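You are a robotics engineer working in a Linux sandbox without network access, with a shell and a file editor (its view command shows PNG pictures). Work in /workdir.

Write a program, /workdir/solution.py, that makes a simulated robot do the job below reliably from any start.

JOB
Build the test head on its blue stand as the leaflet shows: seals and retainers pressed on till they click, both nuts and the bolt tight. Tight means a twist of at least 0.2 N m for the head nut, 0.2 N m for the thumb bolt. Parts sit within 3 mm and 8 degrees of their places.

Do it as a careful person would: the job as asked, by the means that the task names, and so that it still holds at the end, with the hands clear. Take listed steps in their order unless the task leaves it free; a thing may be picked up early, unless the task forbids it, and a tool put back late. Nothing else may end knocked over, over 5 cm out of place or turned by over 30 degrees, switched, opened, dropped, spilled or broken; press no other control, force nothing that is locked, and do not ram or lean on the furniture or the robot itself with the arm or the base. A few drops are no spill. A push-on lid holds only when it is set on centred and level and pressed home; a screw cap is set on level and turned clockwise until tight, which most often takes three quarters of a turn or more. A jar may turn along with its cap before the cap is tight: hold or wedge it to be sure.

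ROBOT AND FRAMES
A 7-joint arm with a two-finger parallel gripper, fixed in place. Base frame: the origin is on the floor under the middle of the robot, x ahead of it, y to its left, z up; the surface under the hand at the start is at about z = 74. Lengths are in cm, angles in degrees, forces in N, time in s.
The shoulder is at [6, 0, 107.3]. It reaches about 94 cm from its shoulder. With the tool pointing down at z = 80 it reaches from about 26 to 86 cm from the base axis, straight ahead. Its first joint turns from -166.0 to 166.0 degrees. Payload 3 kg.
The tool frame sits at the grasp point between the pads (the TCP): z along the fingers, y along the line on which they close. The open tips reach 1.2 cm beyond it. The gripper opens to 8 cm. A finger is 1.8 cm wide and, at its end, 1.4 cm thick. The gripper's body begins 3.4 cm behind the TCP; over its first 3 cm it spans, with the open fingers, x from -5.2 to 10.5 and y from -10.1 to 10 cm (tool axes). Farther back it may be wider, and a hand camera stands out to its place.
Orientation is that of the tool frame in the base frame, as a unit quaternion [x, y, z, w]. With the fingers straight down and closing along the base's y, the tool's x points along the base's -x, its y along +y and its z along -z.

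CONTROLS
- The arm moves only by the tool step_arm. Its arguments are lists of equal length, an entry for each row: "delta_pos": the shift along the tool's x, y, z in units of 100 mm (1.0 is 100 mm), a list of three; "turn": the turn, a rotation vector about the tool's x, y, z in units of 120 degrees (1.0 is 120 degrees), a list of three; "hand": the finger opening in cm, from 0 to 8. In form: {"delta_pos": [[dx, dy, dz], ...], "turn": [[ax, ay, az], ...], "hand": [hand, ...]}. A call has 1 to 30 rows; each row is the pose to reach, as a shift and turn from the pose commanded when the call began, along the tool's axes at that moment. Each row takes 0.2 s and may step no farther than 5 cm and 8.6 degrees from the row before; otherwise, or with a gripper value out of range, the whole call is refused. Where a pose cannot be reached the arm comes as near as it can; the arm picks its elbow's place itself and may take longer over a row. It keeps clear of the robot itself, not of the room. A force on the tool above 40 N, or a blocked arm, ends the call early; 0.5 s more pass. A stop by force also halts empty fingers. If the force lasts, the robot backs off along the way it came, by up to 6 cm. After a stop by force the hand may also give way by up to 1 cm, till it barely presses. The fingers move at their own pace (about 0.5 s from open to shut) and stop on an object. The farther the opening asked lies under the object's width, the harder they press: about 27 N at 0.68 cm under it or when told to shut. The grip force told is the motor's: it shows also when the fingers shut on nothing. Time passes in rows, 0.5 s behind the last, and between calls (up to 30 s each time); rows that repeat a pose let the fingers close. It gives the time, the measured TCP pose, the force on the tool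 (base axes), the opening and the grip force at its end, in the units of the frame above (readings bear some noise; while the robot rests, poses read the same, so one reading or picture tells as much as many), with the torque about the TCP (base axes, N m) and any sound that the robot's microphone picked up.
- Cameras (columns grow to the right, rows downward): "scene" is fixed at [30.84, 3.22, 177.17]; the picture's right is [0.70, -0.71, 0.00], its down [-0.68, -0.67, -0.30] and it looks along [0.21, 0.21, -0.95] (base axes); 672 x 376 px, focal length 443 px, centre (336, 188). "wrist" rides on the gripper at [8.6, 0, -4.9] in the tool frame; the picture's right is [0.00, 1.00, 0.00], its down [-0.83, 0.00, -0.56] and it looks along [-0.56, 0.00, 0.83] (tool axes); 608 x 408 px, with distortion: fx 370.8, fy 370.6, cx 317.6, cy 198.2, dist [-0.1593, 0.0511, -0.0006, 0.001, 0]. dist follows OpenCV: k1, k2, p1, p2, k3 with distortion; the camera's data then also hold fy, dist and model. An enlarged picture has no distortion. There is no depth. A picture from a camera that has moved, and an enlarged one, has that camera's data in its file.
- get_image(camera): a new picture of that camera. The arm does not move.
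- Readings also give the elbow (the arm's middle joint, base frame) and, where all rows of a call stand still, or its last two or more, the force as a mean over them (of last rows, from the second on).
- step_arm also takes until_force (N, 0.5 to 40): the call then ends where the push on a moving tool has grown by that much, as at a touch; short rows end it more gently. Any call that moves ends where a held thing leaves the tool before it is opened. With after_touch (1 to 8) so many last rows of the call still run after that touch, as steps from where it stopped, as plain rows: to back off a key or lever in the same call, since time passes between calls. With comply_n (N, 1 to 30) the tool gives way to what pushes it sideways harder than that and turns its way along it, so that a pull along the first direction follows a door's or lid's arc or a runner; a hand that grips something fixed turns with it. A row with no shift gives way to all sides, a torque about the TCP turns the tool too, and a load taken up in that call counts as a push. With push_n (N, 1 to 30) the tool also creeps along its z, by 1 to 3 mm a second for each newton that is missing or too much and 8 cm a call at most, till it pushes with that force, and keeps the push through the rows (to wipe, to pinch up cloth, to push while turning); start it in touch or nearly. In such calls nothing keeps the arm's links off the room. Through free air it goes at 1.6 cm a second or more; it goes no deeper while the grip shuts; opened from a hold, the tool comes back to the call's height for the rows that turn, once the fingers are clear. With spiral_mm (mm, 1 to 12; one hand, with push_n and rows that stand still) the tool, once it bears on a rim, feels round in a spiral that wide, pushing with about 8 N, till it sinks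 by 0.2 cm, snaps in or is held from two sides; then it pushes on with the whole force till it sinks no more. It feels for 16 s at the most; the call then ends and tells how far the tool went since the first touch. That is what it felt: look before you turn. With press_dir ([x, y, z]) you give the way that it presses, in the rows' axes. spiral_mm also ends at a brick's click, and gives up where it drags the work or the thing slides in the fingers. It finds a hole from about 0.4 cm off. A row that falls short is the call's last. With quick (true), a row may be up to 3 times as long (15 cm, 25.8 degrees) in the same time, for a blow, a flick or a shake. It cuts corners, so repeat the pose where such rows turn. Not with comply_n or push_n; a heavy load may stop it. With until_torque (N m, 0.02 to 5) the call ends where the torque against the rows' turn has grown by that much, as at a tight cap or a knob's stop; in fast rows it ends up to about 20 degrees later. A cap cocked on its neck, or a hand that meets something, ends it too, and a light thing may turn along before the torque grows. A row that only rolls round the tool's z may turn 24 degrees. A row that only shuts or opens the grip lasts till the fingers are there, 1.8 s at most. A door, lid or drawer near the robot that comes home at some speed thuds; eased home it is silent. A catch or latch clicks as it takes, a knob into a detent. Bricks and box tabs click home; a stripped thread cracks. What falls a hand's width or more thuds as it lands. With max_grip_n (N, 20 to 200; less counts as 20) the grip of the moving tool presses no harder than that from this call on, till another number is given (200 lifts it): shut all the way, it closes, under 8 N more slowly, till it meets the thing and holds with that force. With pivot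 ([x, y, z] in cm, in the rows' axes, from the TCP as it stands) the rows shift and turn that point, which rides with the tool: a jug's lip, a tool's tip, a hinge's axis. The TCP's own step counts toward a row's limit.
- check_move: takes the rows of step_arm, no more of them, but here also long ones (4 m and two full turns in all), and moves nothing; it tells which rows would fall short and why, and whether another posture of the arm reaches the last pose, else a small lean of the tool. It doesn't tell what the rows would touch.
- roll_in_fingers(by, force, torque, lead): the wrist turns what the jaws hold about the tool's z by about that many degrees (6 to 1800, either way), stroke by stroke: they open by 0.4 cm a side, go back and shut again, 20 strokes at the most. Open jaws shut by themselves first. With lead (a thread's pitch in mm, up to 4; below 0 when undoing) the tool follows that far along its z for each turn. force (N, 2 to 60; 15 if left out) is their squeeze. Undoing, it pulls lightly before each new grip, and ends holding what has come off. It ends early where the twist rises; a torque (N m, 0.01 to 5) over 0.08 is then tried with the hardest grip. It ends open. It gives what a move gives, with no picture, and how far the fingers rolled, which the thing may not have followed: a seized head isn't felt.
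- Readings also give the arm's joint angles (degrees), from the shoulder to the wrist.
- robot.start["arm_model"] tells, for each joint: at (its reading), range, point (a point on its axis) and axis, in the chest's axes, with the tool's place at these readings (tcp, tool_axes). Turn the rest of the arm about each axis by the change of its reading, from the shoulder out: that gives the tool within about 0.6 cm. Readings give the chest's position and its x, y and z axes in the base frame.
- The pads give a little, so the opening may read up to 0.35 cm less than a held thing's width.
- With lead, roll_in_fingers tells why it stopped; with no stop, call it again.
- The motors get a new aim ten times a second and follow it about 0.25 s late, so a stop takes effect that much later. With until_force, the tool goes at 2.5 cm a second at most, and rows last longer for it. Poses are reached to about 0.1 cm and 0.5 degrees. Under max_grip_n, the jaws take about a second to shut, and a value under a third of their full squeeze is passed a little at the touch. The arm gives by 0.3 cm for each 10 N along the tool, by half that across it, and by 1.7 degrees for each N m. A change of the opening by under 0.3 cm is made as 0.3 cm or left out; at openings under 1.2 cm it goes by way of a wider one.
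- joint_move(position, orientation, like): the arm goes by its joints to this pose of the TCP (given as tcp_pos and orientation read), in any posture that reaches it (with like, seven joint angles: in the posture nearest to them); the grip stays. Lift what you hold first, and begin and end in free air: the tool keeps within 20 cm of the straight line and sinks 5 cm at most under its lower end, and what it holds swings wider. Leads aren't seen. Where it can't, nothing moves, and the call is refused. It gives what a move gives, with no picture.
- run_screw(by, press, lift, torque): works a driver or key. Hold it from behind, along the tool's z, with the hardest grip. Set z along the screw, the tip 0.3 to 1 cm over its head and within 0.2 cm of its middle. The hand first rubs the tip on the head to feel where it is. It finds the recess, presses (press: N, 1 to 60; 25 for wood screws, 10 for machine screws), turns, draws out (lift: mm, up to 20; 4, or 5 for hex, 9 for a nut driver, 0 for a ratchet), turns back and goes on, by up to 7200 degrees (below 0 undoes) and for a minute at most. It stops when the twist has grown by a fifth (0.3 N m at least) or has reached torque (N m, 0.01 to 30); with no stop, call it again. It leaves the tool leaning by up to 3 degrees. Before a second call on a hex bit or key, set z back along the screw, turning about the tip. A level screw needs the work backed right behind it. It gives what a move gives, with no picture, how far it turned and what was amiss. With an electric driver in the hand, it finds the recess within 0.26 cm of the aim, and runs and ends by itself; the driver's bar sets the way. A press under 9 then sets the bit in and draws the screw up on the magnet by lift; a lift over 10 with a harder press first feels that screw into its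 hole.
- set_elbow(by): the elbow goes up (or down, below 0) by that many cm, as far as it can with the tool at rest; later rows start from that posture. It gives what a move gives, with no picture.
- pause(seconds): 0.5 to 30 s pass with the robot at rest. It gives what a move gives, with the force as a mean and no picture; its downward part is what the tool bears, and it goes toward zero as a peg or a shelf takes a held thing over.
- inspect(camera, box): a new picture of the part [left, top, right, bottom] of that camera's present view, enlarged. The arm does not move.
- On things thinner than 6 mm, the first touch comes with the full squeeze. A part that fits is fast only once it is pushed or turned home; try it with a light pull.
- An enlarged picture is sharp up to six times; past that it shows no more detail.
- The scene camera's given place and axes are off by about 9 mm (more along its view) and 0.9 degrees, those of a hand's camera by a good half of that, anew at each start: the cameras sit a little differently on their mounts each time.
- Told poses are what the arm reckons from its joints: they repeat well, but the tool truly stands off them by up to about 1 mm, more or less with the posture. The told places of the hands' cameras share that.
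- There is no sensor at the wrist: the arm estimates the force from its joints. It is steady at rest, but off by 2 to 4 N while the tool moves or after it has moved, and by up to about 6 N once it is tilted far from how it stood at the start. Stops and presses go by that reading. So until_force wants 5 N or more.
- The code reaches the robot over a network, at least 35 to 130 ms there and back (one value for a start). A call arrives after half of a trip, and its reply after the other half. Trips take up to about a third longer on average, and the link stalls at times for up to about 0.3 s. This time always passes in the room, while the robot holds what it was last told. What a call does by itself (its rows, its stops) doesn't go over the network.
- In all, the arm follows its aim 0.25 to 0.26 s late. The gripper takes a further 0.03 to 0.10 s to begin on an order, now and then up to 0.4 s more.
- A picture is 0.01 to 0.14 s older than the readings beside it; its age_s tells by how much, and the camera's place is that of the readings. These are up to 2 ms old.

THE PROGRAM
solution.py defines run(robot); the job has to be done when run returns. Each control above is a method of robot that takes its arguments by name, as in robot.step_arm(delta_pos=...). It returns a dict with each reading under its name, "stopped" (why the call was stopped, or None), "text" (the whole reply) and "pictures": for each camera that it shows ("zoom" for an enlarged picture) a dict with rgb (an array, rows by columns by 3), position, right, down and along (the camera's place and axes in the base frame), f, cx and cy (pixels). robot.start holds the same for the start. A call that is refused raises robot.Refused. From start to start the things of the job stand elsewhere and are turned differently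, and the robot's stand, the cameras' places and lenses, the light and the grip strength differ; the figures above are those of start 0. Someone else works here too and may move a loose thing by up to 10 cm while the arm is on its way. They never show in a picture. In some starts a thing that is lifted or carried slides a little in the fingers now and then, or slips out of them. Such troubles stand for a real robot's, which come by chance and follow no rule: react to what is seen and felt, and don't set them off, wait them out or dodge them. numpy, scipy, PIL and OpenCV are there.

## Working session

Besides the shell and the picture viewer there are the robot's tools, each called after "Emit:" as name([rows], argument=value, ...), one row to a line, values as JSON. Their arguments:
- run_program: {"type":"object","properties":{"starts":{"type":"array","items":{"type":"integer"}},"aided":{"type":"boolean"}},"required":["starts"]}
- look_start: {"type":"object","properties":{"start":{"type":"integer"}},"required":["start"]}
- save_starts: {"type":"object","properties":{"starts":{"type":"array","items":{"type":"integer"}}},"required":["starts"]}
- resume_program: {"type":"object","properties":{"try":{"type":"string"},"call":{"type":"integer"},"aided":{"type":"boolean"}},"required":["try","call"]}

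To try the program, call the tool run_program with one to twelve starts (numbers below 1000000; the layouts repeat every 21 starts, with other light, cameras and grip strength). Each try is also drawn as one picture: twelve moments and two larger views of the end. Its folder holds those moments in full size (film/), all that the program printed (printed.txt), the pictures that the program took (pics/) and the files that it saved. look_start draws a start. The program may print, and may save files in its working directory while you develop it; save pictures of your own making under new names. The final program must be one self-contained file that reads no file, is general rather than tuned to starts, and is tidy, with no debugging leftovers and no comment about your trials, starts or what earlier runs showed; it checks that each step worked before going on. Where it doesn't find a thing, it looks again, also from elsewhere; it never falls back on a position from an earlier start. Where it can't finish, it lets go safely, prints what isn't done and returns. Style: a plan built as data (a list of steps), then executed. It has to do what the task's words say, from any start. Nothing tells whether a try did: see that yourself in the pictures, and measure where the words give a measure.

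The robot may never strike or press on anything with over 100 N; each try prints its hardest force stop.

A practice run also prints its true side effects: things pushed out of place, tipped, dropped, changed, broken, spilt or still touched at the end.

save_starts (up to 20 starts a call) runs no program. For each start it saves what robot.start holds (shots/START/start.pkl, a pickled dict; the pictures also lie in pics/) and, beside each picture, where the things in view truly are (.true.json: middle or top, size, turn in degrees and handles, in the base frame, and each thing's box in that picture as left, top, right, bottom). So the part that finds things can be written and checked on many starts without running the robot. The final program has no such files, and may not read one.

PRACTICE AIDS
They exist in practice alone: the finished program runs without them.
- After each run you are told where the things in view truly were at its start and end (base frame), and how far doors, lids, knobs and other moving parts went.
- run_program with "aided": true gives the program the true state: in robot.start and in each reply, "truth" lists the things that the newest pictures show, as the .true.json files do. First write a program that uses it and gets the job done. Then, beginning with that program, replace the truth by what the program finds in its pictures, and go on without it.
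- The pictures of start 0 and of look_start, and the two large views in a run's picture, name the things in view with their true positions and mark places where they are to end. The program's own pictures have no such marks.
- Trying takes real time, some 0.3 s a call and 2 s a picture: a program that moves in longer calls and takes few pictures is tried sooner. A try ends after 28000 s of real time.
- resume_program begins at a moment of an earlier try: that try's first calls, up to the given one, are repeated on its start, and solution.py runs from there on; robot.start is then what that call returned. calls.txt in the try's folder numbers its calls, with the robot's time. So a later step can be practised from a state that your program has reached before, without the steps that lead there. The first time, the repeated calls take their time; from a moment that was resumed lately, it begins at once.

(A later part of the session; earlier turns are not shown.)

```bash
cd /workdir; cat src/a_head.py src/b_geom.py src/c_parts.py
```

```text
"""Builds the test head on its stand, as the leaflet shows.

Lengths are in cm, angles in degrees, forces in N; poses are 4 x 4 matrices in the base frame.
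Parts are found and measured by fitting their edges to wrist camera pictures; grasps and paths
are chosen with a clearance model of the hand. PLAN, at the end, lists the steps.
"""
from dataclasses import dataclass, field, replace
from functools import cached_property

import cv2
import numpy as np
from numpy.linalg import inv, norm
from scipy.optimize import least_squares
from scipy.spatial import ConvexHull
from scipy.spatial.transform import Rotation


# ---------------------------------------------------------------- poses

X, Y, Z = np.eye(3)


class Trouble(Exception):
    """A step did not work as meant."""


class Slip(Trouble):
    """What the fingers held is no longer between them as it was."""


def unit(v):
    return v / np.maximum(norm(v, axis=-1, keepdims=True), 1e-12)


def spin(rotvec):
    """Rotation matrix for a rotation vector in degrees."""
    return cv2.Rodrigues(np.radians(np.asarray(rotvec, float)))[0]


def rotvec(rot):
    return Rotation.from_matrix(rot).as_rotvec(degrees=True)


def true_axes(rot):
    """The rotation nearest to a matrix whose entries were rounded."""
    left, _, right = np.linalg.svd(rot)
    return left @ right


def pose(at=(0, 0, 0), rot=np.eye(3)):
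    out = np.eye(4)
    out[:3, :3], out[:3, 3] = rot, at
    return out


def apply(frame, points):
    return np.asarray(points, float) @ frame[:3, :3].T + frame[:3, 3]


def shifted(frame, by):
    return pose(frame[:3, 3] + by, frame[:3, :3])


def angle(a, b):
    return np.degrees(np.arctan2(norm(np.cross(a, b)), a @ b))


def swing(a, b):
    """The smallest rotation that takes direction a to direction b."""
    axis = np.cross(a, b)
    if norm(axis) < 1e-9:
        axis = np.cross(a, X if abs(a[0]) < 0.9 else Y)
    return spin(unit(axis) * angle(a, b))


def heading(v):
    return np.degrees(np.arctan2(v[1], v[0]))


def wrap(degrees):
    return (degrees + 180) % 360 - 180


def between(a, b, share):
    turn = spin(rotvec(b[:3, :3] @ a[:3, :3].T) * share)
    return pose(a[:3, 3] + (b[:3, 3] - a[:3, 3]) * share, turn @ a[:3, :3])


def spread(a, b, step):
    """Evenly spaced points inside the stretch from a to b."""
    count = max(1, round(norm(b - a) / step))
    return a + np.outer((np.arange(count) + 0.5) / count, b - a)


# ---------------------------------------------------------------- solids

class Lathe:
    """A solid of revolution about z, from a profile of (radius, height) pairs."""

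    def __init__(self, *profile, outline=False):
        self.profile, self.outline = np.array(profile, float), outline      # outline: it shows no creases
        way = unit(np.diff(self.profile, axis=0))
        sharp = np.r_[True, (way[1:] * way[:-1]).sum(1) < 0.9, True][:len(profile)]
        self.rings = self.profile[sharp & (self.profile[:, 0] > 0)]
        self.spans = np.c_[self.profile[:-1], self.profile[1:]]

    @staticmethod
    def circles(rings, step):
        counts = np.maximum(8, 2 * np.pi * rings[:, 0] / step).astype(int)
        turn = np.concatenate([(np.arange(n) + 0.5) * 2 * np.pi / n for n in counts])
        r, z = np.repeat(rings, counts, axis=0).T
        cos, sin = np.cos(turn), np.sin(turn)
        return np.c_[r * cos, r * sin, z], np.c_[-sin, cos, 0 * z]

    def edges(self, eye, step):
        """Points and tangents of the creases, and of the outline as seen from the eye."""
        points, tangents = self.circles(self.rings, step)
        if self.outline:
            behind = ~self.hides(points, unit(points - eye), 0.1)
            points, tangents = points[behind], tangents[behind]
        found = [(points, tangents)]
        far, toward = np.hypot(*eye[:2]), np.arctan2(eye[1], eye[0])
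        for r0, z0, r1, z1 in self.spans[self.spans[:, 3] - self.spans[:, 1] > step / 2]:
            radius_at_eye = r0 + (r1 - r0) * (eye[2] - z0) / (z1 - z0)
            if abs(radius_at_eye) < far:
                for turn in toward + np.array([-1, 1]) * np.arccos(radius_at_eye / far):
                    out = np.array([np.cos(turn), np.sin(turn), 0])
                    a, b = out * r0 + Z * z0, out * r1 + Z * z1
                    points = spread(a, b, step)
                    found.append((points, np.tile(unit(b - a), (len(points), 1))))
        return [np.concatenate(column) for column in zip(*found)]

    def hides(self, points, rays, slack):
        """Which rays meet the solid, farther than slack from their start."""
        r0, z0, r1, z1 = self.spans.T
        slope = (r1 - r0) / np.where(z1 == z0, 1e-9, z1 - z0)
        (px, py, pz), (dx, dy, dz) = points.T[:, :, None], rays.T[:, :, None]
        flat, hit = z1 == z0, np.zeros(len(points), bool)
        with np.errstate(all='ignore'):
            t = (z0[flat] - pz) / dz
            r = np.hypot(px + t * dx, py + t * dy)
            hit |= ((t > slack) & ((r - r0[flat]) * (r - r1[flat]) < 0)).any(1)
            r0, z0, z1, slope = r0[~flat], z0[~flat], z1[~flat], slope[~flat]
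            here, growth = r0 + slope * (pz - z0), slope * dz
            a, b = dx * dx + dy * dy - growth ** 2, px * dx + py * dy - here * growth
            root = np.sqrt(b * b - a * (px * px + py * py - here ** 2))
            for t in ((-b - root) / a, (-b + root) / a):
                z = pz + t * dz
                hit |= ((t > slack) & ((z - z0) * (z - z1) < 0)).any(1)
        return hit

    def skin(self, step):
        rings = [spread(span[:2], span[2:], step) for span in self.spans]
        return self.circles(np.concatenate(rings + [self.rings]), step)[0]

    def pieces(self):
        """Sets of points whose convex hulls cover the solid."""
        turn = np.arange(24) * np.pi / 12
        circle = np.c_[np.cos(turn), np.sin(turn), 0 * turn]
        return [np.r_[circle * r0 + Z * z0, circle * r1 + Z * z1] for r0, z0, r1, z1 in self.spans]


class Hull:
    """A convex solid, from its corners."""

    def __init__(self, corners):
        self.corners = np.array(corners, float)
        hull = ConvexHull(self.corners)
        self.planes, self.triangles = np.unique(hull.equations.round(6), axis=0), self.corners[hull.simplices]
        self.creases = [self.corners[np.delete(hull.simplices[i], k)]
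                        for i, others in enumerate(hull.neighbors) for k, j in enumerate(others)
                        if i < j and hull.equations[i, :3] @ hull.equations[j, :3] < 0.95]

    def edges(self, eye, step):
        points = [spread(a, b, step) for a, b in self.creases]
        tangents = unit(np.array([b - a for a, b in self.creases]))
        return np.concatenate(points), np.repeat(tangents, [len(p) for p in points], axis=0)

    def hides(self, points, rays, slack):
        height = points @ self.planes[:, :3].T + self.planes[:, 3]
        rate = rays @ self.planes[:, :3].T
        t = -height / np.where(rate == 0, 1e-9, rate)
        enter, leave = np.where(rate < 0, t, -np.inf).max(1), np.where(rate >= 0, t, np.inf).min(1)
        return leave > np.maximum(enter, 0) + slack

    def distances(self, points):
        """At least how far each point is outside; below 0 inside."""
        return (points @ self.planes[:, :3].T + self.planes[:, 3]).max(1)

    def skin(self, step):
        points = [self.corners, self.edges(None, step)[0]]
        for a, b, c in self.triangles:
            for share in spread(np.zeros(1), np.ones(1), step / max(norm(b - a), norm(c - a)))[:, 0]:
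                points.append(spread(a + (b - a) * share, a + (c - a) * share, step))
        return np.concatenate(points)

    def pieces(self):
        return [self.corners]


def block(xs, ys, zs):
    return Hull([(x, y, z) for x in xs for y in ys for z in zs])


class Shape:
    """Solids, each with its pose; a bare solid stands at the origin."""

    def __init__(self, *solids):
        self.solids = [s if isinstance(s, tuple) else (s, np.eye(4)) for s in solids]
        self.skins = {}

    def __add__(self, other):
        return Shape(*self.solids, *other.solids)

    def at(self, frame):
        return Shape(*[(solid, frame @ own) for solid, own in self.solids])

    def hides(self, points, eye, slack=0.04):
        rays, hidden = unit(eye - points), np.zeros(len(points), bool)
        for solid, own in self.solids:
            left = ~hidden
            hidden[left] = solid.hides(apply(inv(own), points[left]), rays[left] @ own[:3, :3], slack)
        return hidden

    def edges(self, eye, step):
        """Points and tangents of the edges as they appear from the eye, hidden ones included."""
        found = [(solid.edges(apply(inv(own), eye), step), own) for solid, own in self.solids]
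        return (np.concatenate([apply(own, points) for (points, _), own in found]),
                np.concatenate([tangents @ own[:3, :3].T for (_, tangents), own in found]))

    def skin(self, step=0.3):
        """Points that cover the surface."""
        if step not in self.skins:
            points = np.concatenate([apply(own, s.skin(step)) for s, own in self.solids])
            if len(points) > 2000:
                points = points[np.unique((points / step).round(), axis=0, return_index=True)[1]]
            self.skins[step] = points
        return self.skins[step]

    def pieces(self):
        return [apply(own, piece) for solid, own in self.solids for piece in solid.pieces()]

    def wrapping(self):
        """A box that holds the shape."""
        return block(*zip(self.skin().min(0), self.skin().max(0)))


# ---------------------------------------------------------------- the things of the job
# A part's origin is the middle of its foot, z up as it is built in. The stand's -y faces the robot.

BENCH = 74.0
PLATE = 3.6                 # top of the stand's plate, over the bench
POCKET = 0.3                # depth of the valve pockets
STEMS = [np.array([side * 2.1, -0.9, 0]) for side in (-1, 1)]
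STUDS = [np.array([side * 6.6, 0, 0]) for side in (-1, 1)]
DOWELS = [np.array([side * 1.5, 1.72, 0]) for side in (-1, 1)]
POST = np.array([0, 1.72, 0])
PEDESTALS = [np.array([-9.0, y, 0]) for y in (-8, -2)]


def slab(x, y, low, high):
    return block((-x, x), (-y, y), (low, high))


def mouth(radius, height):
    """The rim of a hole in a level face."""
    return Lathe((radius, height), (radius - 0.01, height))


def pin(radius, low, high, tip, chamfer):
    return Lathe((radius, low), (radius, high - chamfer), (tip, high), (0, high))


def each(solid, places):
    return [(solid, pose(at)) for at in places]


def valve(radius):
    return Shape(Lathe((0, 0), (radius, 0), (radius, 0.17), (0.8, 0.6), (0.5, 1.05), (0.348, 1.7), (0.348, 7.4),
                       (0.28, 7.46), (0.28, 7.64), (0.348, 7.7), (0.348, 8.89), (0.25, 9), (0, 9)))


def rocker(side):
    xs = (side * 1.65, side * 2.55)
    shaft = Lathe((0.5, 1.08), (0.5, 1.62), (0.845, 1.62), (0.845, 2.58), (0.5, 2.58), (0.5, 3.02), (0.42, 3.1),
                  (0, 3.1))
    return [(shaft, pose(Z * 6.39, spin(Y * 90 * side))),
            Hull([(x, y, z) for x in xs for y, z in ((-3.1, 5.62), (-3.1, 6.28), (-0.6, 5.73), (-0.6, 6.96))]),
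            Hull([(x, y, z) for x in xs for y, z in ((2.0, 6.2), (2.0, 6.79), (0.6, 5.73), (0.6, 6.96))]),
            (Lathe((0, 5.65), (0.22, 5.65), (0.22, 7.48), (0, 7.48)), pose((side * 2.1, 1.6, 0)))]


CORNERS = [np.array([x, y, 1]) for x in (-1, 1) for y in (-1, 1)]
STAND = Shape(
    Hull([sign * corner for sign in CORNERS for corner in
          ((10.47, 5.5, 0.26), (10.19, 5.78, 0.26), (10.47, 5.5, 1.315), (10.19, 5.78, 1.315), (10.19, 5.5, 1.595))]),
    slab(8.44, 3.56, 1.595, PLATE - 0.025),
    *each(pin(0.395, PLATE, 7.38, 0.3, 0.1), STUDS),
    *each(pin(0.46, 1.595, 1.75, 0.46, 0.01), [sign * (9.36, 4.68, 0) for sign in CORNERS]),
    (mouth(1.74, PLATE), pose(STEMS[0])), (mouth(1.49, PLATE), pose(STEMS[1])))
BOARD_PEGS = Shape((Lathe((0.9, 0.8), (0.9, 5.78), (0.44, 5.78), (0.44, 4.8)), pose((8.6, 7.1, 0))),
                   *each(pin(0.3, 0.8, 1.55, 0.18, 0.2), [(-3, 7.5, 0), (0, 7.5, 0)]))
BOARD = BOARD_PEGS + Shape(slab(12.48, 11.48, 0, 0.8), *each(Lathe((0.9, 0.8), (0.9, 1.5), (0, 1.5)), PEDESTALS))
LEAFLET = Shape(Hull([(x, y, z) for x in (-21.1, 21.1) for y, z in ((0, 0), (0.2, 0), (14.4, 26.6), (14.5, 26.4))]))

HEAD = Shape(
    slab(4.58, 2.75, 0, 3.6), (mouth(0.545, 3.6), pose(POST)),
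    *[block((side * 4.58, side * 8.06), (-1.46, 1.46), (0, 2.06)) for side in (-1, 1)],
    *each(mouth(0.455, 2.06), STUDS), *each(pin(0.3, 3.6, 4.52, 0.185, 0.2), DOWELS),
    *each(Lathe((0.575, 3.6), (0.575, 4.72), (0.515, 4.78), (0.39, 4.78), (0.39, 3.8)), STEMS))
NUT = Shape(Lathe((0.435, 0), (0.855, 0), (0.855, 0.5), (1.3, 0.5), (1.3, 1.39), (1.24, 1.45), (0.535, 1.45),
                  (0.435, 1.34), (0.435, 0)))
SEAT = Shape(Lathe((0.62, 0), (1.348, 0), (1.348, 0.3), (1.293, 0.355), (0.84, 0.355), (0.84, 0.58), (0.76, 0.66),
                   (0.67, 0.66), (0.62, 0.61), (0.62, 0)))
SEAL = Shape(Lathe((0.66, 0), (0.775, 0), (0.775, 0.42), (0.725, 0.485), (0.775, 0.55), (0.775, 0.94),
                   (0.675, 1.045), (0.49, 1.045), (0.39, 0.945), (0.39, 0.55), (0.5, 0.45), (0.61, 0.45),
                   (0.61, 0.05), (0.66, 0)))
SPRING = Shape(Lathe((0.92, 0), (1.12, 0), (1.19, 0.1), (1.19, 3.1), (1.12, 3.2), (0.92, 3.2), (0.92, 0)))
SPRING_OUTLINE = Shape(Lathe((0, 0), (1.12, 0), (1.19, 0.1), (1.19, 3.1), (1.12, 3.2), (0, 3.2), outline=True))
RETAINER = Shape(Lathe((0.41, 0), (0.8, 0), (0.8, 0.38), (1.247, 0.38), (1.247, 0.945), (1.19, 1), (0.576, 1),
                       (0.576, 1.005), (0.41, 1.005), (0.41, 0)))
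CAP = Shape(Lathe((0, 0.6), (0.39, 0.6), (0.39, 0.1), (0.495, 0), (0.62, 0), (0.65, 0.03), (0.65, 0.55), (0.6, 0.605),
                  (0.65, 0.66), (0.65, 0.915), (0.554, 1.02), (0, 1.02)))
CARRIER = Shape(slab(2.17, 0.97, 0, 1.07), slab(1.08, 0.975, 1.07, 7.38), mouth(0.655, 7.383),
                *each(mouth(0.33, 1.07), [(-1.5, 0, 0), (1.5, 0, 0)]), *rocker(-1), *rocker(1))
BOLT = Shape(Lathe((0, 0), (0.27, 0), (0.39, 0.15), (0.39, 8.13), (0.69, 8.13), (0.775, 8.21), (0.775, 8.82),
                   (1.2, 8.82), (1.28, 8.9), (1.28, 9.82), (1.2, 9.9), (0, 9.9)))


@dataclass(eq=False)
class Grip:
    """The pads close on the line from a to b, along across; on a round part, from any side."""
    a: np.ndarray
    b: np.ndarray
    width: float
    across: np.ndarray = None


def band(low, high, width, across=None):
    return Grip(Z * low, Z * high, width, across)


def faces(height):
    """A grip on the two ends of a round part."""
    return Grip(Z * height / 2, Z * height / 2, height, Z)


@dataclass(eq=False)
class Kind:
    name: str
    shape: Shape
    count: int = 1
    colour: str = ''
    leans: tuple = ()       # the leans at which it may come to rest
    steady: float = 0.0     # it falls back on its foot from this lean
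    tips: float = 0.0       # how high over its foot the finger tips end when it is built in
    grips: tuple = ()       # the first is the one it is built in with
    core: float = None      # how high over its foot it looks thickest, if not in the middle
    slant: float = 0.0      # how far the fingers may slant from its axis when it is built in
    decks: tuple = ()       # its level tops: middle x and y, half sizes, height

    @property
    def round(self):
        return len(self.shape.solids) == 1

    @cached_property
    def middle(self):
        return (self.shape.skin().min(0) + self.shape.skin().max(0)) / 2

    @cached_property
    def size(self):
        return np.ptp(self.shape.skin(), axis=0).max()

    @property
    def least(self):
        """The score from which a fit counts as a sighting."""
        return 0.35 if self.size < 4 else 0.28

    @property
    def thickest(self):
        return self.middle if self.core is None else Z * self.core


STANDS = Kind('stand', STAND, decks=((0, 0, 10.4, 5.7, 1.6), (0, 0, 8.5, 3.6, PLATE)))
BOARDS = Kind('kitting board', BOARD, decks=((0, 0, 12.5, 11.5, 0.8), *[(*at[:2], 0.7, 0.7, 1.5) for at in PEDESTALS]))
LEAFLETS = Kind('leaflet', LEAFLET)
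ANY = (0, 22, 45, 65, 90, 120, 152, 180)
INTAKE = Kind('intake valve', valve(1.6), 1, 'steel', (0, 92, 98), 22, 7.3, (band(3, 8.9, 0.7),), 0.3)
EXHAUST = Kind('exhaust valve', valve(1.35), 1, 'black', (0, 91, 97), 20, 7.3, (band(3, 8.9, 0.7),), 0.3)
HEADS = Kind('cylinder head', HEAD, 1, 'steel', (0,), 15, 2.8, (band(0.5, 3.55, 5.6, Y),),
             decks=((0, 0, 8.1, 1.5, 2.0), (0, 0, 4.6, 2.8, 3.6)))
NUTS = Kind('head nut', NUT, 2, 'brass', ANY, 30, 0.7, (band(0.5, 1.4, 2.62), faces(1.45)))
SEATS = Kind('spring seat', SEAT, 2, 'brass', ANY, 70, 0.0, (band(0, 0.33, 2.7),))
SEALS = Kind('stem seal', SEAL, 2, 'green', ANY, 35, 0.45, (band(0, 0.95, 1.55), faces(1.045)))
SPRINGS = Kind('valve spring', SPRING, 2, 'red', (0, 25, 70, 90), 22, 1.7, (band(0.2, 3.0, 2.38), faces(3.2)))
RETAINERS = Kind('spring retainer', RETAINER, 2, 'black', ANY, 30, 0.42, (band(0.38, 0.96, 2.5),))
CAPS = Kind('lash cap', CAP, 2, 'steel', ANY, 32, 0.3, (band(0, 0.92, 1.3), faces(1.02)))
CARRIERS = Kind('rocker carrier', CARRIER, 1, 'orange', (0, 72, 98), 9, 5.8,
                (band(1.5, 7.3, 1.95, Y), band(1.5, 5.2, 2.16, X), band(6.0, 6.8, 6.2, X)))
BOLTS = Kind('thumb bolt', BOLT, 1, 'black', (84, 90, 180), 0, 8.9, (band(8.85, 9.87, 2.6), band(1, 8, 0.78)),
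             9.3, slant=52)


@dataclass(eq=False)
class Thing:
    kind: Kind
    pose: np.ndarray
    loose: bool = True
    score: float = 0.0      # how well it matched the picture it was found in
    failures: int = 0       # how often the hand has gone for it

    @property
    def shape(self):
        return self.kind.shape.at(self.pose)

    @property
    def skin(self):
        return apply(self.pose, self.kind.shape.skin(0.8 if self.kind.shape is LEAFLET else 0.3))

    @property
    def middle(self):
        return apply(self.pose, self.kind.middle)

    @property
    def lean(self):
        return angle(self.pose[:3, 2], Z)


# The hand in tool axes; a finger has the face of its pad at y = 0.
TIP = 1.2
FINGER = Shape(block((-0.9, 0.9), (0, 1.45), (-0.55, TIP)),
               Hull([(x, y, z) for x in (-1, 1) for y, z in
                     ((0.1, -0.55), (1.5, 0), (2.7, -2.2), (2.7, -3.4), (0.1, -3.4))]))
BODY = Shape(Hull([sign * corner for sign in CORNERS for corner in
                   ((1.95, 10.2, -3.35), (2.25, 10.3, -4.2), (2.25, 10.3, -10))]),
             slab(3.3, 3.3, -10, -5), slab(6, 6, -30, -10), block((-5.4, -2.2), (-2.05, 2.05), (-10, -4.4)),
             block((2.2, 10.9), (-1.5, 1.5), (-10, -7.1)),
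             Hull([(x, y, z) for y in (-1.5, 1.5) for x, z in ((6.3, -7.1), (9.75, -4.75), (10.9, -6.3), (10.9, -7.1))]))
MOUNT = pose((8.6, 0, -4.9), spin(Y * -34.25) @ spin(Z * 90))


def fingers(gap):
    return FINGER.at(pose(Y * gap / 2)) + FINGER.at(pose(-Y * gap / 2, spin(Z * 180)))
```

```bash
cd /workdir; cat src/d_view.py src/e_arm.py src/f_scene.py
```

```text
# ---------------------------------------------------------------- fitting shapes to pictures

def nudged(frame, step):
    """The pose shifted by step[:3] and turned about its own origin by step[3:] (radians)."""
    return pose(frame[:3, 3] + step[:3], spin(np.degrees(step[3:])) @ frame[:3, :3])


def offset(frame, base):
    """The step that nudges base onto frame."""
    return np.r_[frame[:3, 3] - base[:3, 3], np.radians(rotvec(frame[:3, :3] @ base[:3, :3].T))]


def stiffness(shift, turn, axes=np.eye(3)):
    """Weight of a pose known to within shift (cm) and turn (degrees) along the given axes."""
    sigma = np.r_[np.broadcast_to(shift, 3), np.radians(np.broadcast_to(turn, 3))]
    both = np.kron(np.eye(2), axes)
    return both @ np.diag(sigma ** -2.0) @ both.T


def disc(radius):
    return cv2.getStructuringElement(cv2.MORPH_ELLIPSE, (2 * int(np.clip(round(radius), 1, 40)) + 1,) * 2)


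def grown(mask, radius):
    return cv2.dilate(mask.astype(np.uint8), disc(radius)) > 0


@dataclass
class Fit:
    pose: np.ndarray
    score: float = 0.0      # how much of the shape's edges the picture shows, 0 to 1
    weight: np.ndarray = field(default_factory=lambda: np.zeros((6, 6)))


@dataclass(eq=False)
class View:
    """A picture without distortion, and the pose of the camera that took it."""
    rgb: np.ndarray
    f: float
    centre: np.ndarray
    frame: np.ndarray
    tool: np.ndarray = None
    hand: Shape = field(default_factory=Shape)
    screen: Shape = field(default_factory=Shape)    # what may stand between the camera and the thing looked for

    def __post_init__(self):
        self.size, self.maps = np.array(self.rgb.shape[1::-1]), {}

    @property
    def eye(self):
        return self.frame[:3, 3]

    @cached_property
    def tone(self):
        return cv2.GaussianBlur(np.log(self.rgb.astype(np.float32) + 20), (0, 0), 0.9)

    def hues(self, blur):
        """Two numbers for the colour of each pixel, whatever its brightness."""
        return -np.diff(np.log(cv2.GaussianBlur(self.rgb.astype(np.float32), (0, 0), max(1.0, blur)) + 4), axis=2)

    def coarse(self, point, size=0.019):
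        """The picture shrunk, if need be, so that a pixel spans this size (cm) at the point."""
        share = self.pixel_size(point) / size
        if share > 0.9:
            return self
        rgb = cv2.resize(self.rgb, None, fx=share, fy=share, interpolation=cv2.INTER_AREA)
        return replace(self, rgb=rgb, f=self.f * share, centre=(self.centre + 0.5) * share - 0.5)

    def project(self, points):
        seen = apply(inv(self.frame), points)
        return self.centre + self.f * seen[..., :2] / np.maximum(seen[..., 2:], 0.5)

    def holds(self, pixels, border=2):
        return ((pixels > border) & (pixels < self.size - 1 - border)).all(-1)

    def pixel_size(self, point):
        return max(1.0, (point - self.eye) @ self.frame[:3, 2]) / self.f

    def on_level(self, pixels, height):
        """Where the rays through these pixels meet a level plane."""
        flat = (np.asarray(pixels) - self.centre) / self.f
        rays = np.concatenate([flat, np.ones_like(flat[..., :1])], -1) @ self.frame[:3, :3].T
        return self.eye + rays * (height - self.eye[2]) / np.minimum(rays[..., 2:], -1e-3)

    def ground(self, height):
        """Where the ray through each pixel meets a level plane."""
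        return self.on_level(np.stack(np.indices(self.size[::-1])[::-1], -1), height)

    def silhouette(self, shape):
        mask = np.zeros(self.size[::-1], np.uint8)
        for piece in shape.pieces():
            if ((piece - self.eye) @ self.frame[:3, 2]).max() > 0.5:
                corners = (self.project(piece) * 8).round().clip(-1e5, 1e5).astype(np.int32)
                cv2.fillConvexPoly(mask, cv2.convexHull(corners), 1, shift=3)
        return mask > 0

    def outline(self, shape, frame, spacing):
        """The shape's visible edge points, with their pixels and their normals in the picture."""
        shape = shape.at(frame)
        points, tangents = shape.edges(self.eye, spacing * self.pixel_size(frame[:3, 3]))
        pixels = self.project(points)
        along = self.project(points + 0.01 * tangents) - pixels
        keep = self.holds(pixels) & (norm(along, axis=1) > 0.002 / self.pixel_size(frame[:3, 3]))
        keep[keep] = ~(shape + self.screen).hides(points[keep], self.eye)
        return points[keep], pixels[keep], unit(along[keep]) @ [[0, 1], [-1, 0]]

    def crossings(self, pixels, normals, reach):
        """The strongest edges across each point: their distances in pixels, their weights 0 to 1."""
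        steps = np.arange(-reach - 2, reach + 3)
        line = pixels[:, None] + normals[:, None] * steps[:, None]
        sideways = (normals @ [[0, 1], [-1, 0]])[:, None]
        tones = sum(cv2.remap(self.tone, (line + s * sideways).astype(np.float32), None, cv2.INTER_LINEAR,
                              borderMode=cv2.BORDER_REPLICATE) for s in (-1.5, 0, 1.5)) / 3
        slope = norm(tones[:, 2:] - tones[:, :-2], axis=2) / 2
        left, middle, right = slope[:, :-2], slope[:, 1:-1], slope[:, 2:]
        strength = np.where((middle >= left) & (middle > right), middle, 0)
        where = steps[2:-2] + 0.5 * (right - left) / np.maximum(2 * middle - left - right, 1e-6)
        best = np.argsort(-strength, axis=1)[:, :6]
        strength = np.take_along_axis(strength, best, 1)
        return np.take_along_axis(where, best, 1), strength ** 2 / (strength ** 2 + 0.025 ** 2)

    def slopes(self, points, pixels, normals, origin):
        """How far each edge point moves along its normal, for each way of nudging the pose."""
        depth = (points - self.eye) @ self.frame[:3, 2]
        across = np.c_[normals * self.f, -((pixels - self.centre) * normals).sum(1)] / depth[:, None]
        across = across @ self.frame[:3, :3].T
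        return np.c_[across, np.cross(points - origin, across)]

    def edge_maps(self, cell):
        """For eight directions, how clearly an edge runs through each cell of so many pixels."""
        if cell not in self.maps:
            gx, gy = (cv2.Sobel(self.tone, -1, dx, 1 - dx, scale=1 / 8) for dx in (1, 0))
            xx, xy, yy = (cv2.blur((a * b).sum(2), (3, 3)) for a, b in ((gx, gx), (gx, gy), (gy, gy)))
            maps = []
            for turn in np.arange(8) * np.pi / 8:
                cos, sin = float(np.cos(turn)), float(np.sin(turn))
                share = ((cos * cos * xx + 2 * cos * sin * xy + sin * sin * yy) / (xx + yy + 0.013 ** 2)) ** 2
                pooled = cv2.dilate(share, np.ones((cell | 1, cell | 1)))[::cell, ::cell]
                maps.append(cv2.GaussianBlur(pooled, (0, 0), 0.6))
            self.maps[cell] = np.array(maps)
        return self.maps[cell]

    def seek(self, shape, guesses, radius, grain, level=False):
        """Slides each guess over the picture, by up to radius (cm), to where its edges match best."""
        size = self.pixel_size(guesses[0][:3, 3])
        cell = max(1, round(grain / size))
        span = int(radius / size / cell) + 1
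        maps = np.pad(self.edge_maps(cell), ((0, 0), (span, span + 1), (span, span + 1)))
        windows = np.lib.stride_tricks.sliding_window_view(maps, (2 * span + 1,) * 2, (1, 2))
        found = []
        for guess in guesses:
            points, pixels, normals = self.outline(shape, guess, max(4, 2 * cell))
            if len(points) < 8:
                continue
            column, row = np.round(pixels / cell).astype(int).T
            way = np.round(np.arctan2(normals[:, 1], normals[:, 0]) * 8 / np.pi).astype(int) % 8
            scores = windows[way, row, column].mean(0)
            slide = (np.array(np.unravel_index(scores.argmax(), scores.shape))[::-1] - span) * cell
            middle = points.mean(0)
            if level:
                move = self.on_level(self.project(middle) + slide, middle[2]) - middle
            else:
                move = self.frame[:3, :2] @ slide * self.pixel_size(middle)
            found.append(Fit(shifted(guess, move), float(scores.max())))
        return sorted(found, key=lambda fit: -fit.score)

    def fit(self, shape, start, hold, prior=None, reach=0.15):
        """Draws the shape onto the picture's edges from up to reach (cm) away; hold ties it to prior."""
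        prior = start if prior is None else prior
        result = Fit(start)
        first = np.clip(reach / self.pixel_size(start[:3, 3]), 3, 40)
        for span in (first, max(3, first / 2.5), 3):
            points, pixels, normals = self.outline(shape, result.pose, 4)
            if len(points) < 12:
                return Fit(result.pose)
            where, weights = self.crossings(pixels, normals, int(span) + 1)
            slopes = self.slopes(points, pixels, normals, result.pose[:3, 3])
            away, step = offset(result.pose, prior), np.zeros(6)
            trust = min(1.0, 60 / len(points))
            for blur in np.geomspace(span / 2, max(0.9, span / 6), 8):
                shares = weights * np.exp(-0.5 * ((where - (slopes @ step)[:, None]) / blur) ** 2)
                support = shares.max(1)
                shares /= shares.sum(1, keepdims=True) + 0.15
                weight = (slopes.T * shares.sum(1)) @ slopes * trust
                step = np.linalg.solve(weight + hold, slopes.T @ (shares * where).sum(1) * trust - hold @ away)
            result = Fit(nudged(result.pose, step), support.mean(), weight)
        return result

    def explained(self, shape, frame, inside):
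        """The share of the picture's edges within a mask that are edges of the shape."""
        if 'ridges' not in self.maps:
            gx, gy = (cv2.Sobel(self.tone, -1, dx, 1 - dx, scale=1 / 8) for dx in (1, 0))
            thin = cv2.Canny((gx * 2000).astype(np.int16), (gy * 2000).astype(np.int16), 20, 30, L2gradient=True)
            square = (gx ** 2 + gy ** 2).sum(2)
            self.maps['ridges'] = (thin > 0) * square / (square + 0.04 ** 2)
        drawn = np.zeros_like(inside)
        column, row = self.outline(shape, frame, 2)[1].round().astype(int).T
        drawn[row, column] = True
        ridges = self.maps['ridges'] * inside
        return ridges[grown(drawn, 2)].sum() / (ridges.sum() + 1)


# ---------------------------------------------------------------- the arm

DOWN = np.diag([-1.0, 1.0, -1.0])   # fingers down, the camera on the side of -x
OPEN = 8.0


def upright(yaw, tilt=0.0):
    """Tool axes that close level; a tilt above 0 raises the camera."""
    return spin(Z * yaw) @ spin(Y * tilt) @ DOWN


class Chain:
    """The arm's joints: where they put the tool, and which angles reach a pose."""

    def __init__(self, start):
        model, chest = start['arm_model'], np.array(start['chest position'])
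        self.zero, self.axes = np.array(model['at']), unit(np.array(model['axis']))
        self.points = np.array(model['point']) + chest
        self.tool = pose(np.array(model['tcp']) + chest, true_axes(np.array(model['tool_axes']).T))
        self.low, self.high = np.array(model['range']).T + np.array([[4], [-4]])

    def forward(self, joints):
        """For each row of angles: the tool's pose, and a point and the direction of each axis."""
        frames = np.tile(np.eye(4), (len(joints), 1, 1))
        points, axes = [], []
        for point, axis, turn in zip(self.points, self.axes, (joints - self.zero).T):
            points.append(frames[:, :3, :3] @ point + frames[:, :3, 3])
            axes.append(frames[:, :3, :3] @ axis)
            link = np.tile(np.eye(4), (len(joints), 1, 1))
            link[:, :3, :3] = Rotation.from_rotvec(np.outer(turn, axis), degrees=True).as_matrix()
            link[:, :3, 3] = point - link[:, :3, :3] @ point
            frames = frames @ link
        return frames @ self.tool, np.stack(points, 1), np.stack(axes, 1)

    def solve(self, tools):
        """Angles that reach these poses with the elbow up, and how far each posture is from a limit."""
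        tools = np.asarray(tools)
        wrists = tools[:, :3, 3] - 20 * tools[:, :3, 2]
        joints = np.tile([0.0, 20, 0, 110, 0, 50, 0], (len(tools), 1))
        joints[:, 0] = np.degrees(np.arctan2(wrists[:, 1], wrists[:, 0]))
        yaws = np.degrees(np.arctan2(tools[:, 1, 1], tools[:, 0, 1])) - 90
        joints[:, 6] = wrap(joints[:, 0] - yaws + 45) - 45
        for count in range(24):
            reached, points, axes = self.forward(joints)
            turn = Rotation.from_matrix(tools[:, :3, :3] @ reached[:, :3, :3].transpose(0, 2, 1))
            error = np.c_[(tools - reached)[:, :3, 3] / 30, turn.as_rotvec()]
            if abs(error).max() < 1e-4:
                break
            slope = np.concatenate([np.cross(axes, reached[:, None, :3, 3] - points) / 30, axes], 2)
            slope[:, 2] = 0
            step = np.linalg.solve(slope @ slope.transpose(0, 2, 1) + 1e-3 * np.eye(7), slope @ error[..., None])
            step = np.degrees(step[..., 0])
            joints += step * np.minimum(1, 25 / (abs(step).max(1, keepdims=True) + 1e-9))
            joints[:, 6] = wrap(joints[:, 6] + 45) - 45
            joints[:, :6] = np.clip(joints[:, :6], self.low[:6] - 1, self.high[:6] + 1)
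        room = np.minimum(joints - self.low, self.high - joints)
        room[:, 3] = np.minimum(room[:, 3], joints[:, 3] - 33)      # the arm is stretched out at 27
        room[:, 4] = np.maximum(joints[:, 5] - 12, 6 - abs(joints[:, 4]))   # a straight wrist can't lean sideways
        return joints, np.where(abs(error).max(1) < 1e-3, room.min(1), -1)


class Arm:
    """Moves the tool along rows of poses and keeps the latest readings."""

    def __init__(self, robot):
        self.robot, self.chain = robot, Chain(robot.start)
        self.opening = OPEN
        self.holding = None     # the gap at which the fingers took what they carry
        self.snaps = 0          # how often something was heard to click home
        self.note(robot.start)

    def note(self, reply):
        self.tool = pose(reply['tcp_pos'], Rotation.from_quat(reply['orientation']).as_matrix())
        self.joints, self.gap = np.array(reply['joint angles']), reply['finger_gap']
        self.force, self.moment = np.array(reply['wrist_force']), np.array(reply['moment'])
        self.snaps += any(word in str(reply.get('heard')) for word in ('snap', 'click'))
        if self.holding and self.gap < self.holding - min(0.6, self.holding / 2):
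            self.holding = None
            raise Slip('it slipped in the fingers')
        return reply

    def rows(self, steps, openings=None, **options):
        """One call of rows, each a pose in the axes of the tool as it is aimed now."""
        openings = np.broadcast_to(self.opening if openings is None else openings, len(steps))
        self.opening = float(np.clip(openings[-1], 0, OPEN))
        return self.note(self.robot.step_arm(
            delta_pos=[(step[:3, 3] / 10).tolist() for step in steps],
            turn=[(rotvec(step[:3, :3]) / 120).tolist() for step in steps],
            hand=np.clip(openings, 0, OPEN).tolist(), **options))

    def follow(self, waypoints, pace=4.5, **options):
        """Goes through the waypoints by at most pace (cm) a row; the reply tells of a stop."""
        track = [self.tool]
        for point in waypoints:
            last = track[-1]
            turn = norm(rotvec(point[:3, :3] @ last[:3, :3].T))
            count = int(max(norm(point[:3, 3] - last[:3, 3]) / pace, turn / 7.5)) + 1
            track += [between(last, point, (k + 1) / count) for k in range(count)]
        aim, track = track[0], track[1:]
        while track:
            count = 1
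            while count < min(30, len(track)) and norm(rotvec(track[count][:3, :3] @ aim[:3, :3].T)) < 150:
                count += 1
            reply = self.rows([inv(aim) @ point for point in track[:count]], **options)
            aim, track = track[count - 1], track[count:]
            if reply['stopped'] or norm(aim[:3, 3] - self.tool[:3, 3]) > 1.5:
                break
        return reply

    def grip(self, opening, **options):
        """Sets the fingers, with the tool at rest."""
        return self.rows([np.eye(4)], opening, **options)

    def take_posture(self, tool):
        """Brings the elbow back up over the arm, with the tool at this pose."""
        joints, room = self.chain.solve([tool])
        if room[0] >= 0:
            try:
                self.note(self.robot.joint_move(position=tool[:3, 3].tolist(), like=joints[0].tolist(),
                                                orientation=Rotation.from_matrix(tool[:3, :3]).as_quat().tolist()))
            except self.robot.Refused:
                pass


# ---------------------------------------------------------------- what stands where, and ways round it

class Scene:
    """The things on the bench, as far as they are known."""
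    HALF = 120

    def __init__(self):
        self.things = []
        self.stand = self.board = self.leaflet = None
        self.hues = []          # the colours of the bench and of the board
        self.bare = np.zeros((2 * self.HALF,) * 2, bool)    # the square centimetres where bench has been seen

    def add(self, kind, frame, loose=True):
        self.things.append(Thing(kind, frame, loose))
        return self.things[-1]

    def remove(self, thing):
        self.things = [other for other in self.things if other is not thing]

    def loose(self, kind=None):
        return [thing for thing in self.things if thing.loose and kind in (None, thing.kind)]

    def assembly(self):
        """The stand and the parts that are built in."""
        return [thing for thing in self.things if not thing.loose and thing not in (self.board, self.leaflet)]

    def floor(self, points):
        """The height of the level surface under each point."""
        height = np.full(points.shape[:-1], BENCH)
        for thing in self.things:
            if thing.kind.decks and not thing.loose:
                x, y, _ = np.moveaxis(apply(inv(thing.pose), points), -1, 0)
                for mid_x, mid_y, half_x, half_y, top in thing.kind.decks:
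                    height[(abs(x - mid_x) < half_x) & (abs(y - mid_y) < half_y)] = thing.pose[2, 3] + top
        return height

    def meeting(self, eye, point):
        """Where the line from the eye through the point comes down to just over the floor."""
        line = point + np.outer(np.arange(BENCH + 9, BENCH, -0.1) - point[2], (eye - point) / (eye - point)[2])
        return line[np.argmax(line[:, 2] < self.floor(line) + 0.55)]

    def cells(self, points):
        """Indices of the square centimetres under these points."""
        return tuple(np.clip(points[:, :2].round() + self.HALF, 0, 2 * self.HALF - 1).astype(int).T)

    def spots(self, near, radius):
        """Free places on the bench that the arm reaches with ease, each with a cost; the best first."""
        free = cv2.morphologyEx(self.bare.astype(np.uint8), cv2.MORPH_CLOSE, disc(1))
        for thing in self.things:
            free[self.cells(thing.skin)] = 0
        room = cv2.distanceTransform(free, cv2.DIST_L2, 5)
        points = np.argwhere(room > radius + 2) - self.HALF
        points = np.c_[points, np.full(len(points), BENCH)]
        costs = (norm(points - near, axis=1) / 40 + np.maximum(0, radius + 8 - room[self.cells(points)]) / 3
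                 + np.maximum(0, abs(norm(points[:, :2], axis=1) - 56) - 9) / 4)
        found = []
        while len(points) and len(found) < 8:
            found.append((points[costs.argmin()], costs.min()))
            apart = norm(points - found[-1][0], axis=1) > 5
            points, costs = points[apart], costs[apart]
        return found

    def screen(self, eye, point, radius, *skipped):
        """The things that may hide some of what lies within radius of the point."""
        way, found = unit(eye - point), Shape()
        for thing in self.things:
            if thing not in skipped:
                skin = thing.skin - point
                ahead = skin @ way
                if (norm(skin - np.outer(ahead, way), axis=1)[ahead > -radius] < radius + 0.5).any():
                    found += thing.shape
        return found


class Obstacles:
    """Tells how far the hand keeps from a set of things and from the bench."""
    FAR = 2.5

    def __init__(self, scene, *skipped, floor=True):
        self.floor = scene.floor if floor else lambda points: 0
        self.skins = [thing.skin for thing in scene.things if thing not in skipped] + [-Z[None] * 100]
        self.lows = np.array([skin.min(0) for skin in self.skins]) - self.FAR
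        self.highs = np.array([skin.max(0) for skin in self.skins]) + self.FAR

    def clearance(self, hand, tool):
        """The least distance of a shape of hulls, riding on the tool, from anything; FAR at most."""
        placed = hand.at(tool).solids
        corners = [apply(frame, solid.corners) for solid, frame in placed]
        every = np.concatenate(corners)
        least = min(self.FAR, (every[:, 2] - self.floor(every)).min())
        for (solid, frame), box in zip(placed, corners):
            low, high = box.min(0), box.max(0)
            for index in np.flatnonzero(((high > self.lows) & (low < self.highs)).all(1)):
                skin = self.skins[index]
                near = skin[((skin > low - least) & (skin < high + least)).all(1)] if least > 0 else skin[:0]
                if len(near):
                    least = min(least, solid.distances(apply(inv(frame), near)).min())
        return least

    def along(self, hand, waypoints, enough=0.0):
        """The least clearance on the way through the waypoints; gives up once it is below enough."""
        least = self.clearance(hand, waypoints[0])
        for a, b in zip(waypoints, waypoints[1:]):
            length = norm(b[:3, 3] - a[:3, 3]) + norm(rotvec(b[:3, :3] @ a[:3, :3].T)) / 5
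            count = int(length / 1.2) + 1
            for k in range(count):
                if least < enough:
                    return least
                least = min(least, self.clearance(hand, between(a, b, (k + 1) / count)))
        return least


class Mover:
    """Takes the hand, and what it holds, round the things of the scene."""

    def __init__(self, arm, scene):
        self.arm, self.scene = arm, scene

    def route(self, goal, hand, obstacles):
        """Waypoints up, across and down to the goal, no higher than is needed; or None."""
        arm, start = self.arm, self.arm.tool
        needed = [min(0.6, obstacles.clearance(hand, end) - 0.12) for end in (start, goal)]
        lower, upper = sorted((start[2, 3], goal[2, 3]))
        heights = [(start[2, 3], goal[2, 3])] + [(max(start[2, 3], h), max(goal[2, 3], h)) for h in
                                                 np.r_[lower + 3:upper:4, upper + np.array([0, 2, 4, 7, 10, 14, 20, 27])]]
        for first, last in heights:
            ends = [shifted(start, Z * (first - start[2, 3])), shifted(goal, Z * (last - goal[2, 3]))]
            joints, room = arm.chain.solve(ends)
            if room[1] < 0:
                continue
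            joints[0, 6] = arm.joints[6] + wrap(joints[0, 6] - arm.joints[6])
            shares = np.linspace(0, 1, int(abs(joints[1] - joints[0]).max() / 12) + 2)
            across = arm.chain.forward(joints[0] + np.outer(shares, joints[1] - joints[0]))[0]
            errors = offset(ends[0], across[0]), offset(ends[1], across[-1])
            across = [nudged(point, (1 - share) * errors[0] + share * errors[1]) for point, share in zip(across, shares)]
            free = min(1.2, *[max(0.6, obstacles.clearance(hand, end)) - 0.12 for end in (start, goal)])
            free = free if (first, last) == heights[0] else 1.2
            if (obstacles.along(hand, across, free) >= free
                    and obstacles.along(hand, [start, ends[0]], needed[0]) >= needed[0]
                    and obstacles.along(hand, [ends[1], goal], needed[1]) >= needed[1]):
                return across
        return None

    def go(self, goal, load=None, opening=None):
        """Brings the tool to the goal; load is the thing in the fingers, with its pose in tool axes."""
        arm = self.arm
        opening = arm.opening if opening is None else opening
        hand = BODY + fingers(arm.gap)
        if load:
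            hand += Shape((load.kind.shape.wrapping(), load.pose))
        elif abs(opening - arm.gap) > 0.2:
            hand += fingers(opening)
        obstacles = Obstacles(self.scene, load)
        found = self.route(goal, hand, obstacles)
        if not found:
            raise Trouble('there is no free way for the hand')
        arm.opening = opening
        stopped = arm.follow(found + [goal])['stopped']
        if abs(arm.joints[2]) > 20 and not (stopped or load) and obstacles.clearance(hand, goal) > 2:
            arm.take_posture(goal)
        if stopped or norm(arm.tool[:3, 3] - goal[:3, 3]) > 1:
            raise Trouble(f'the hand did not get through ({stopped})')
```

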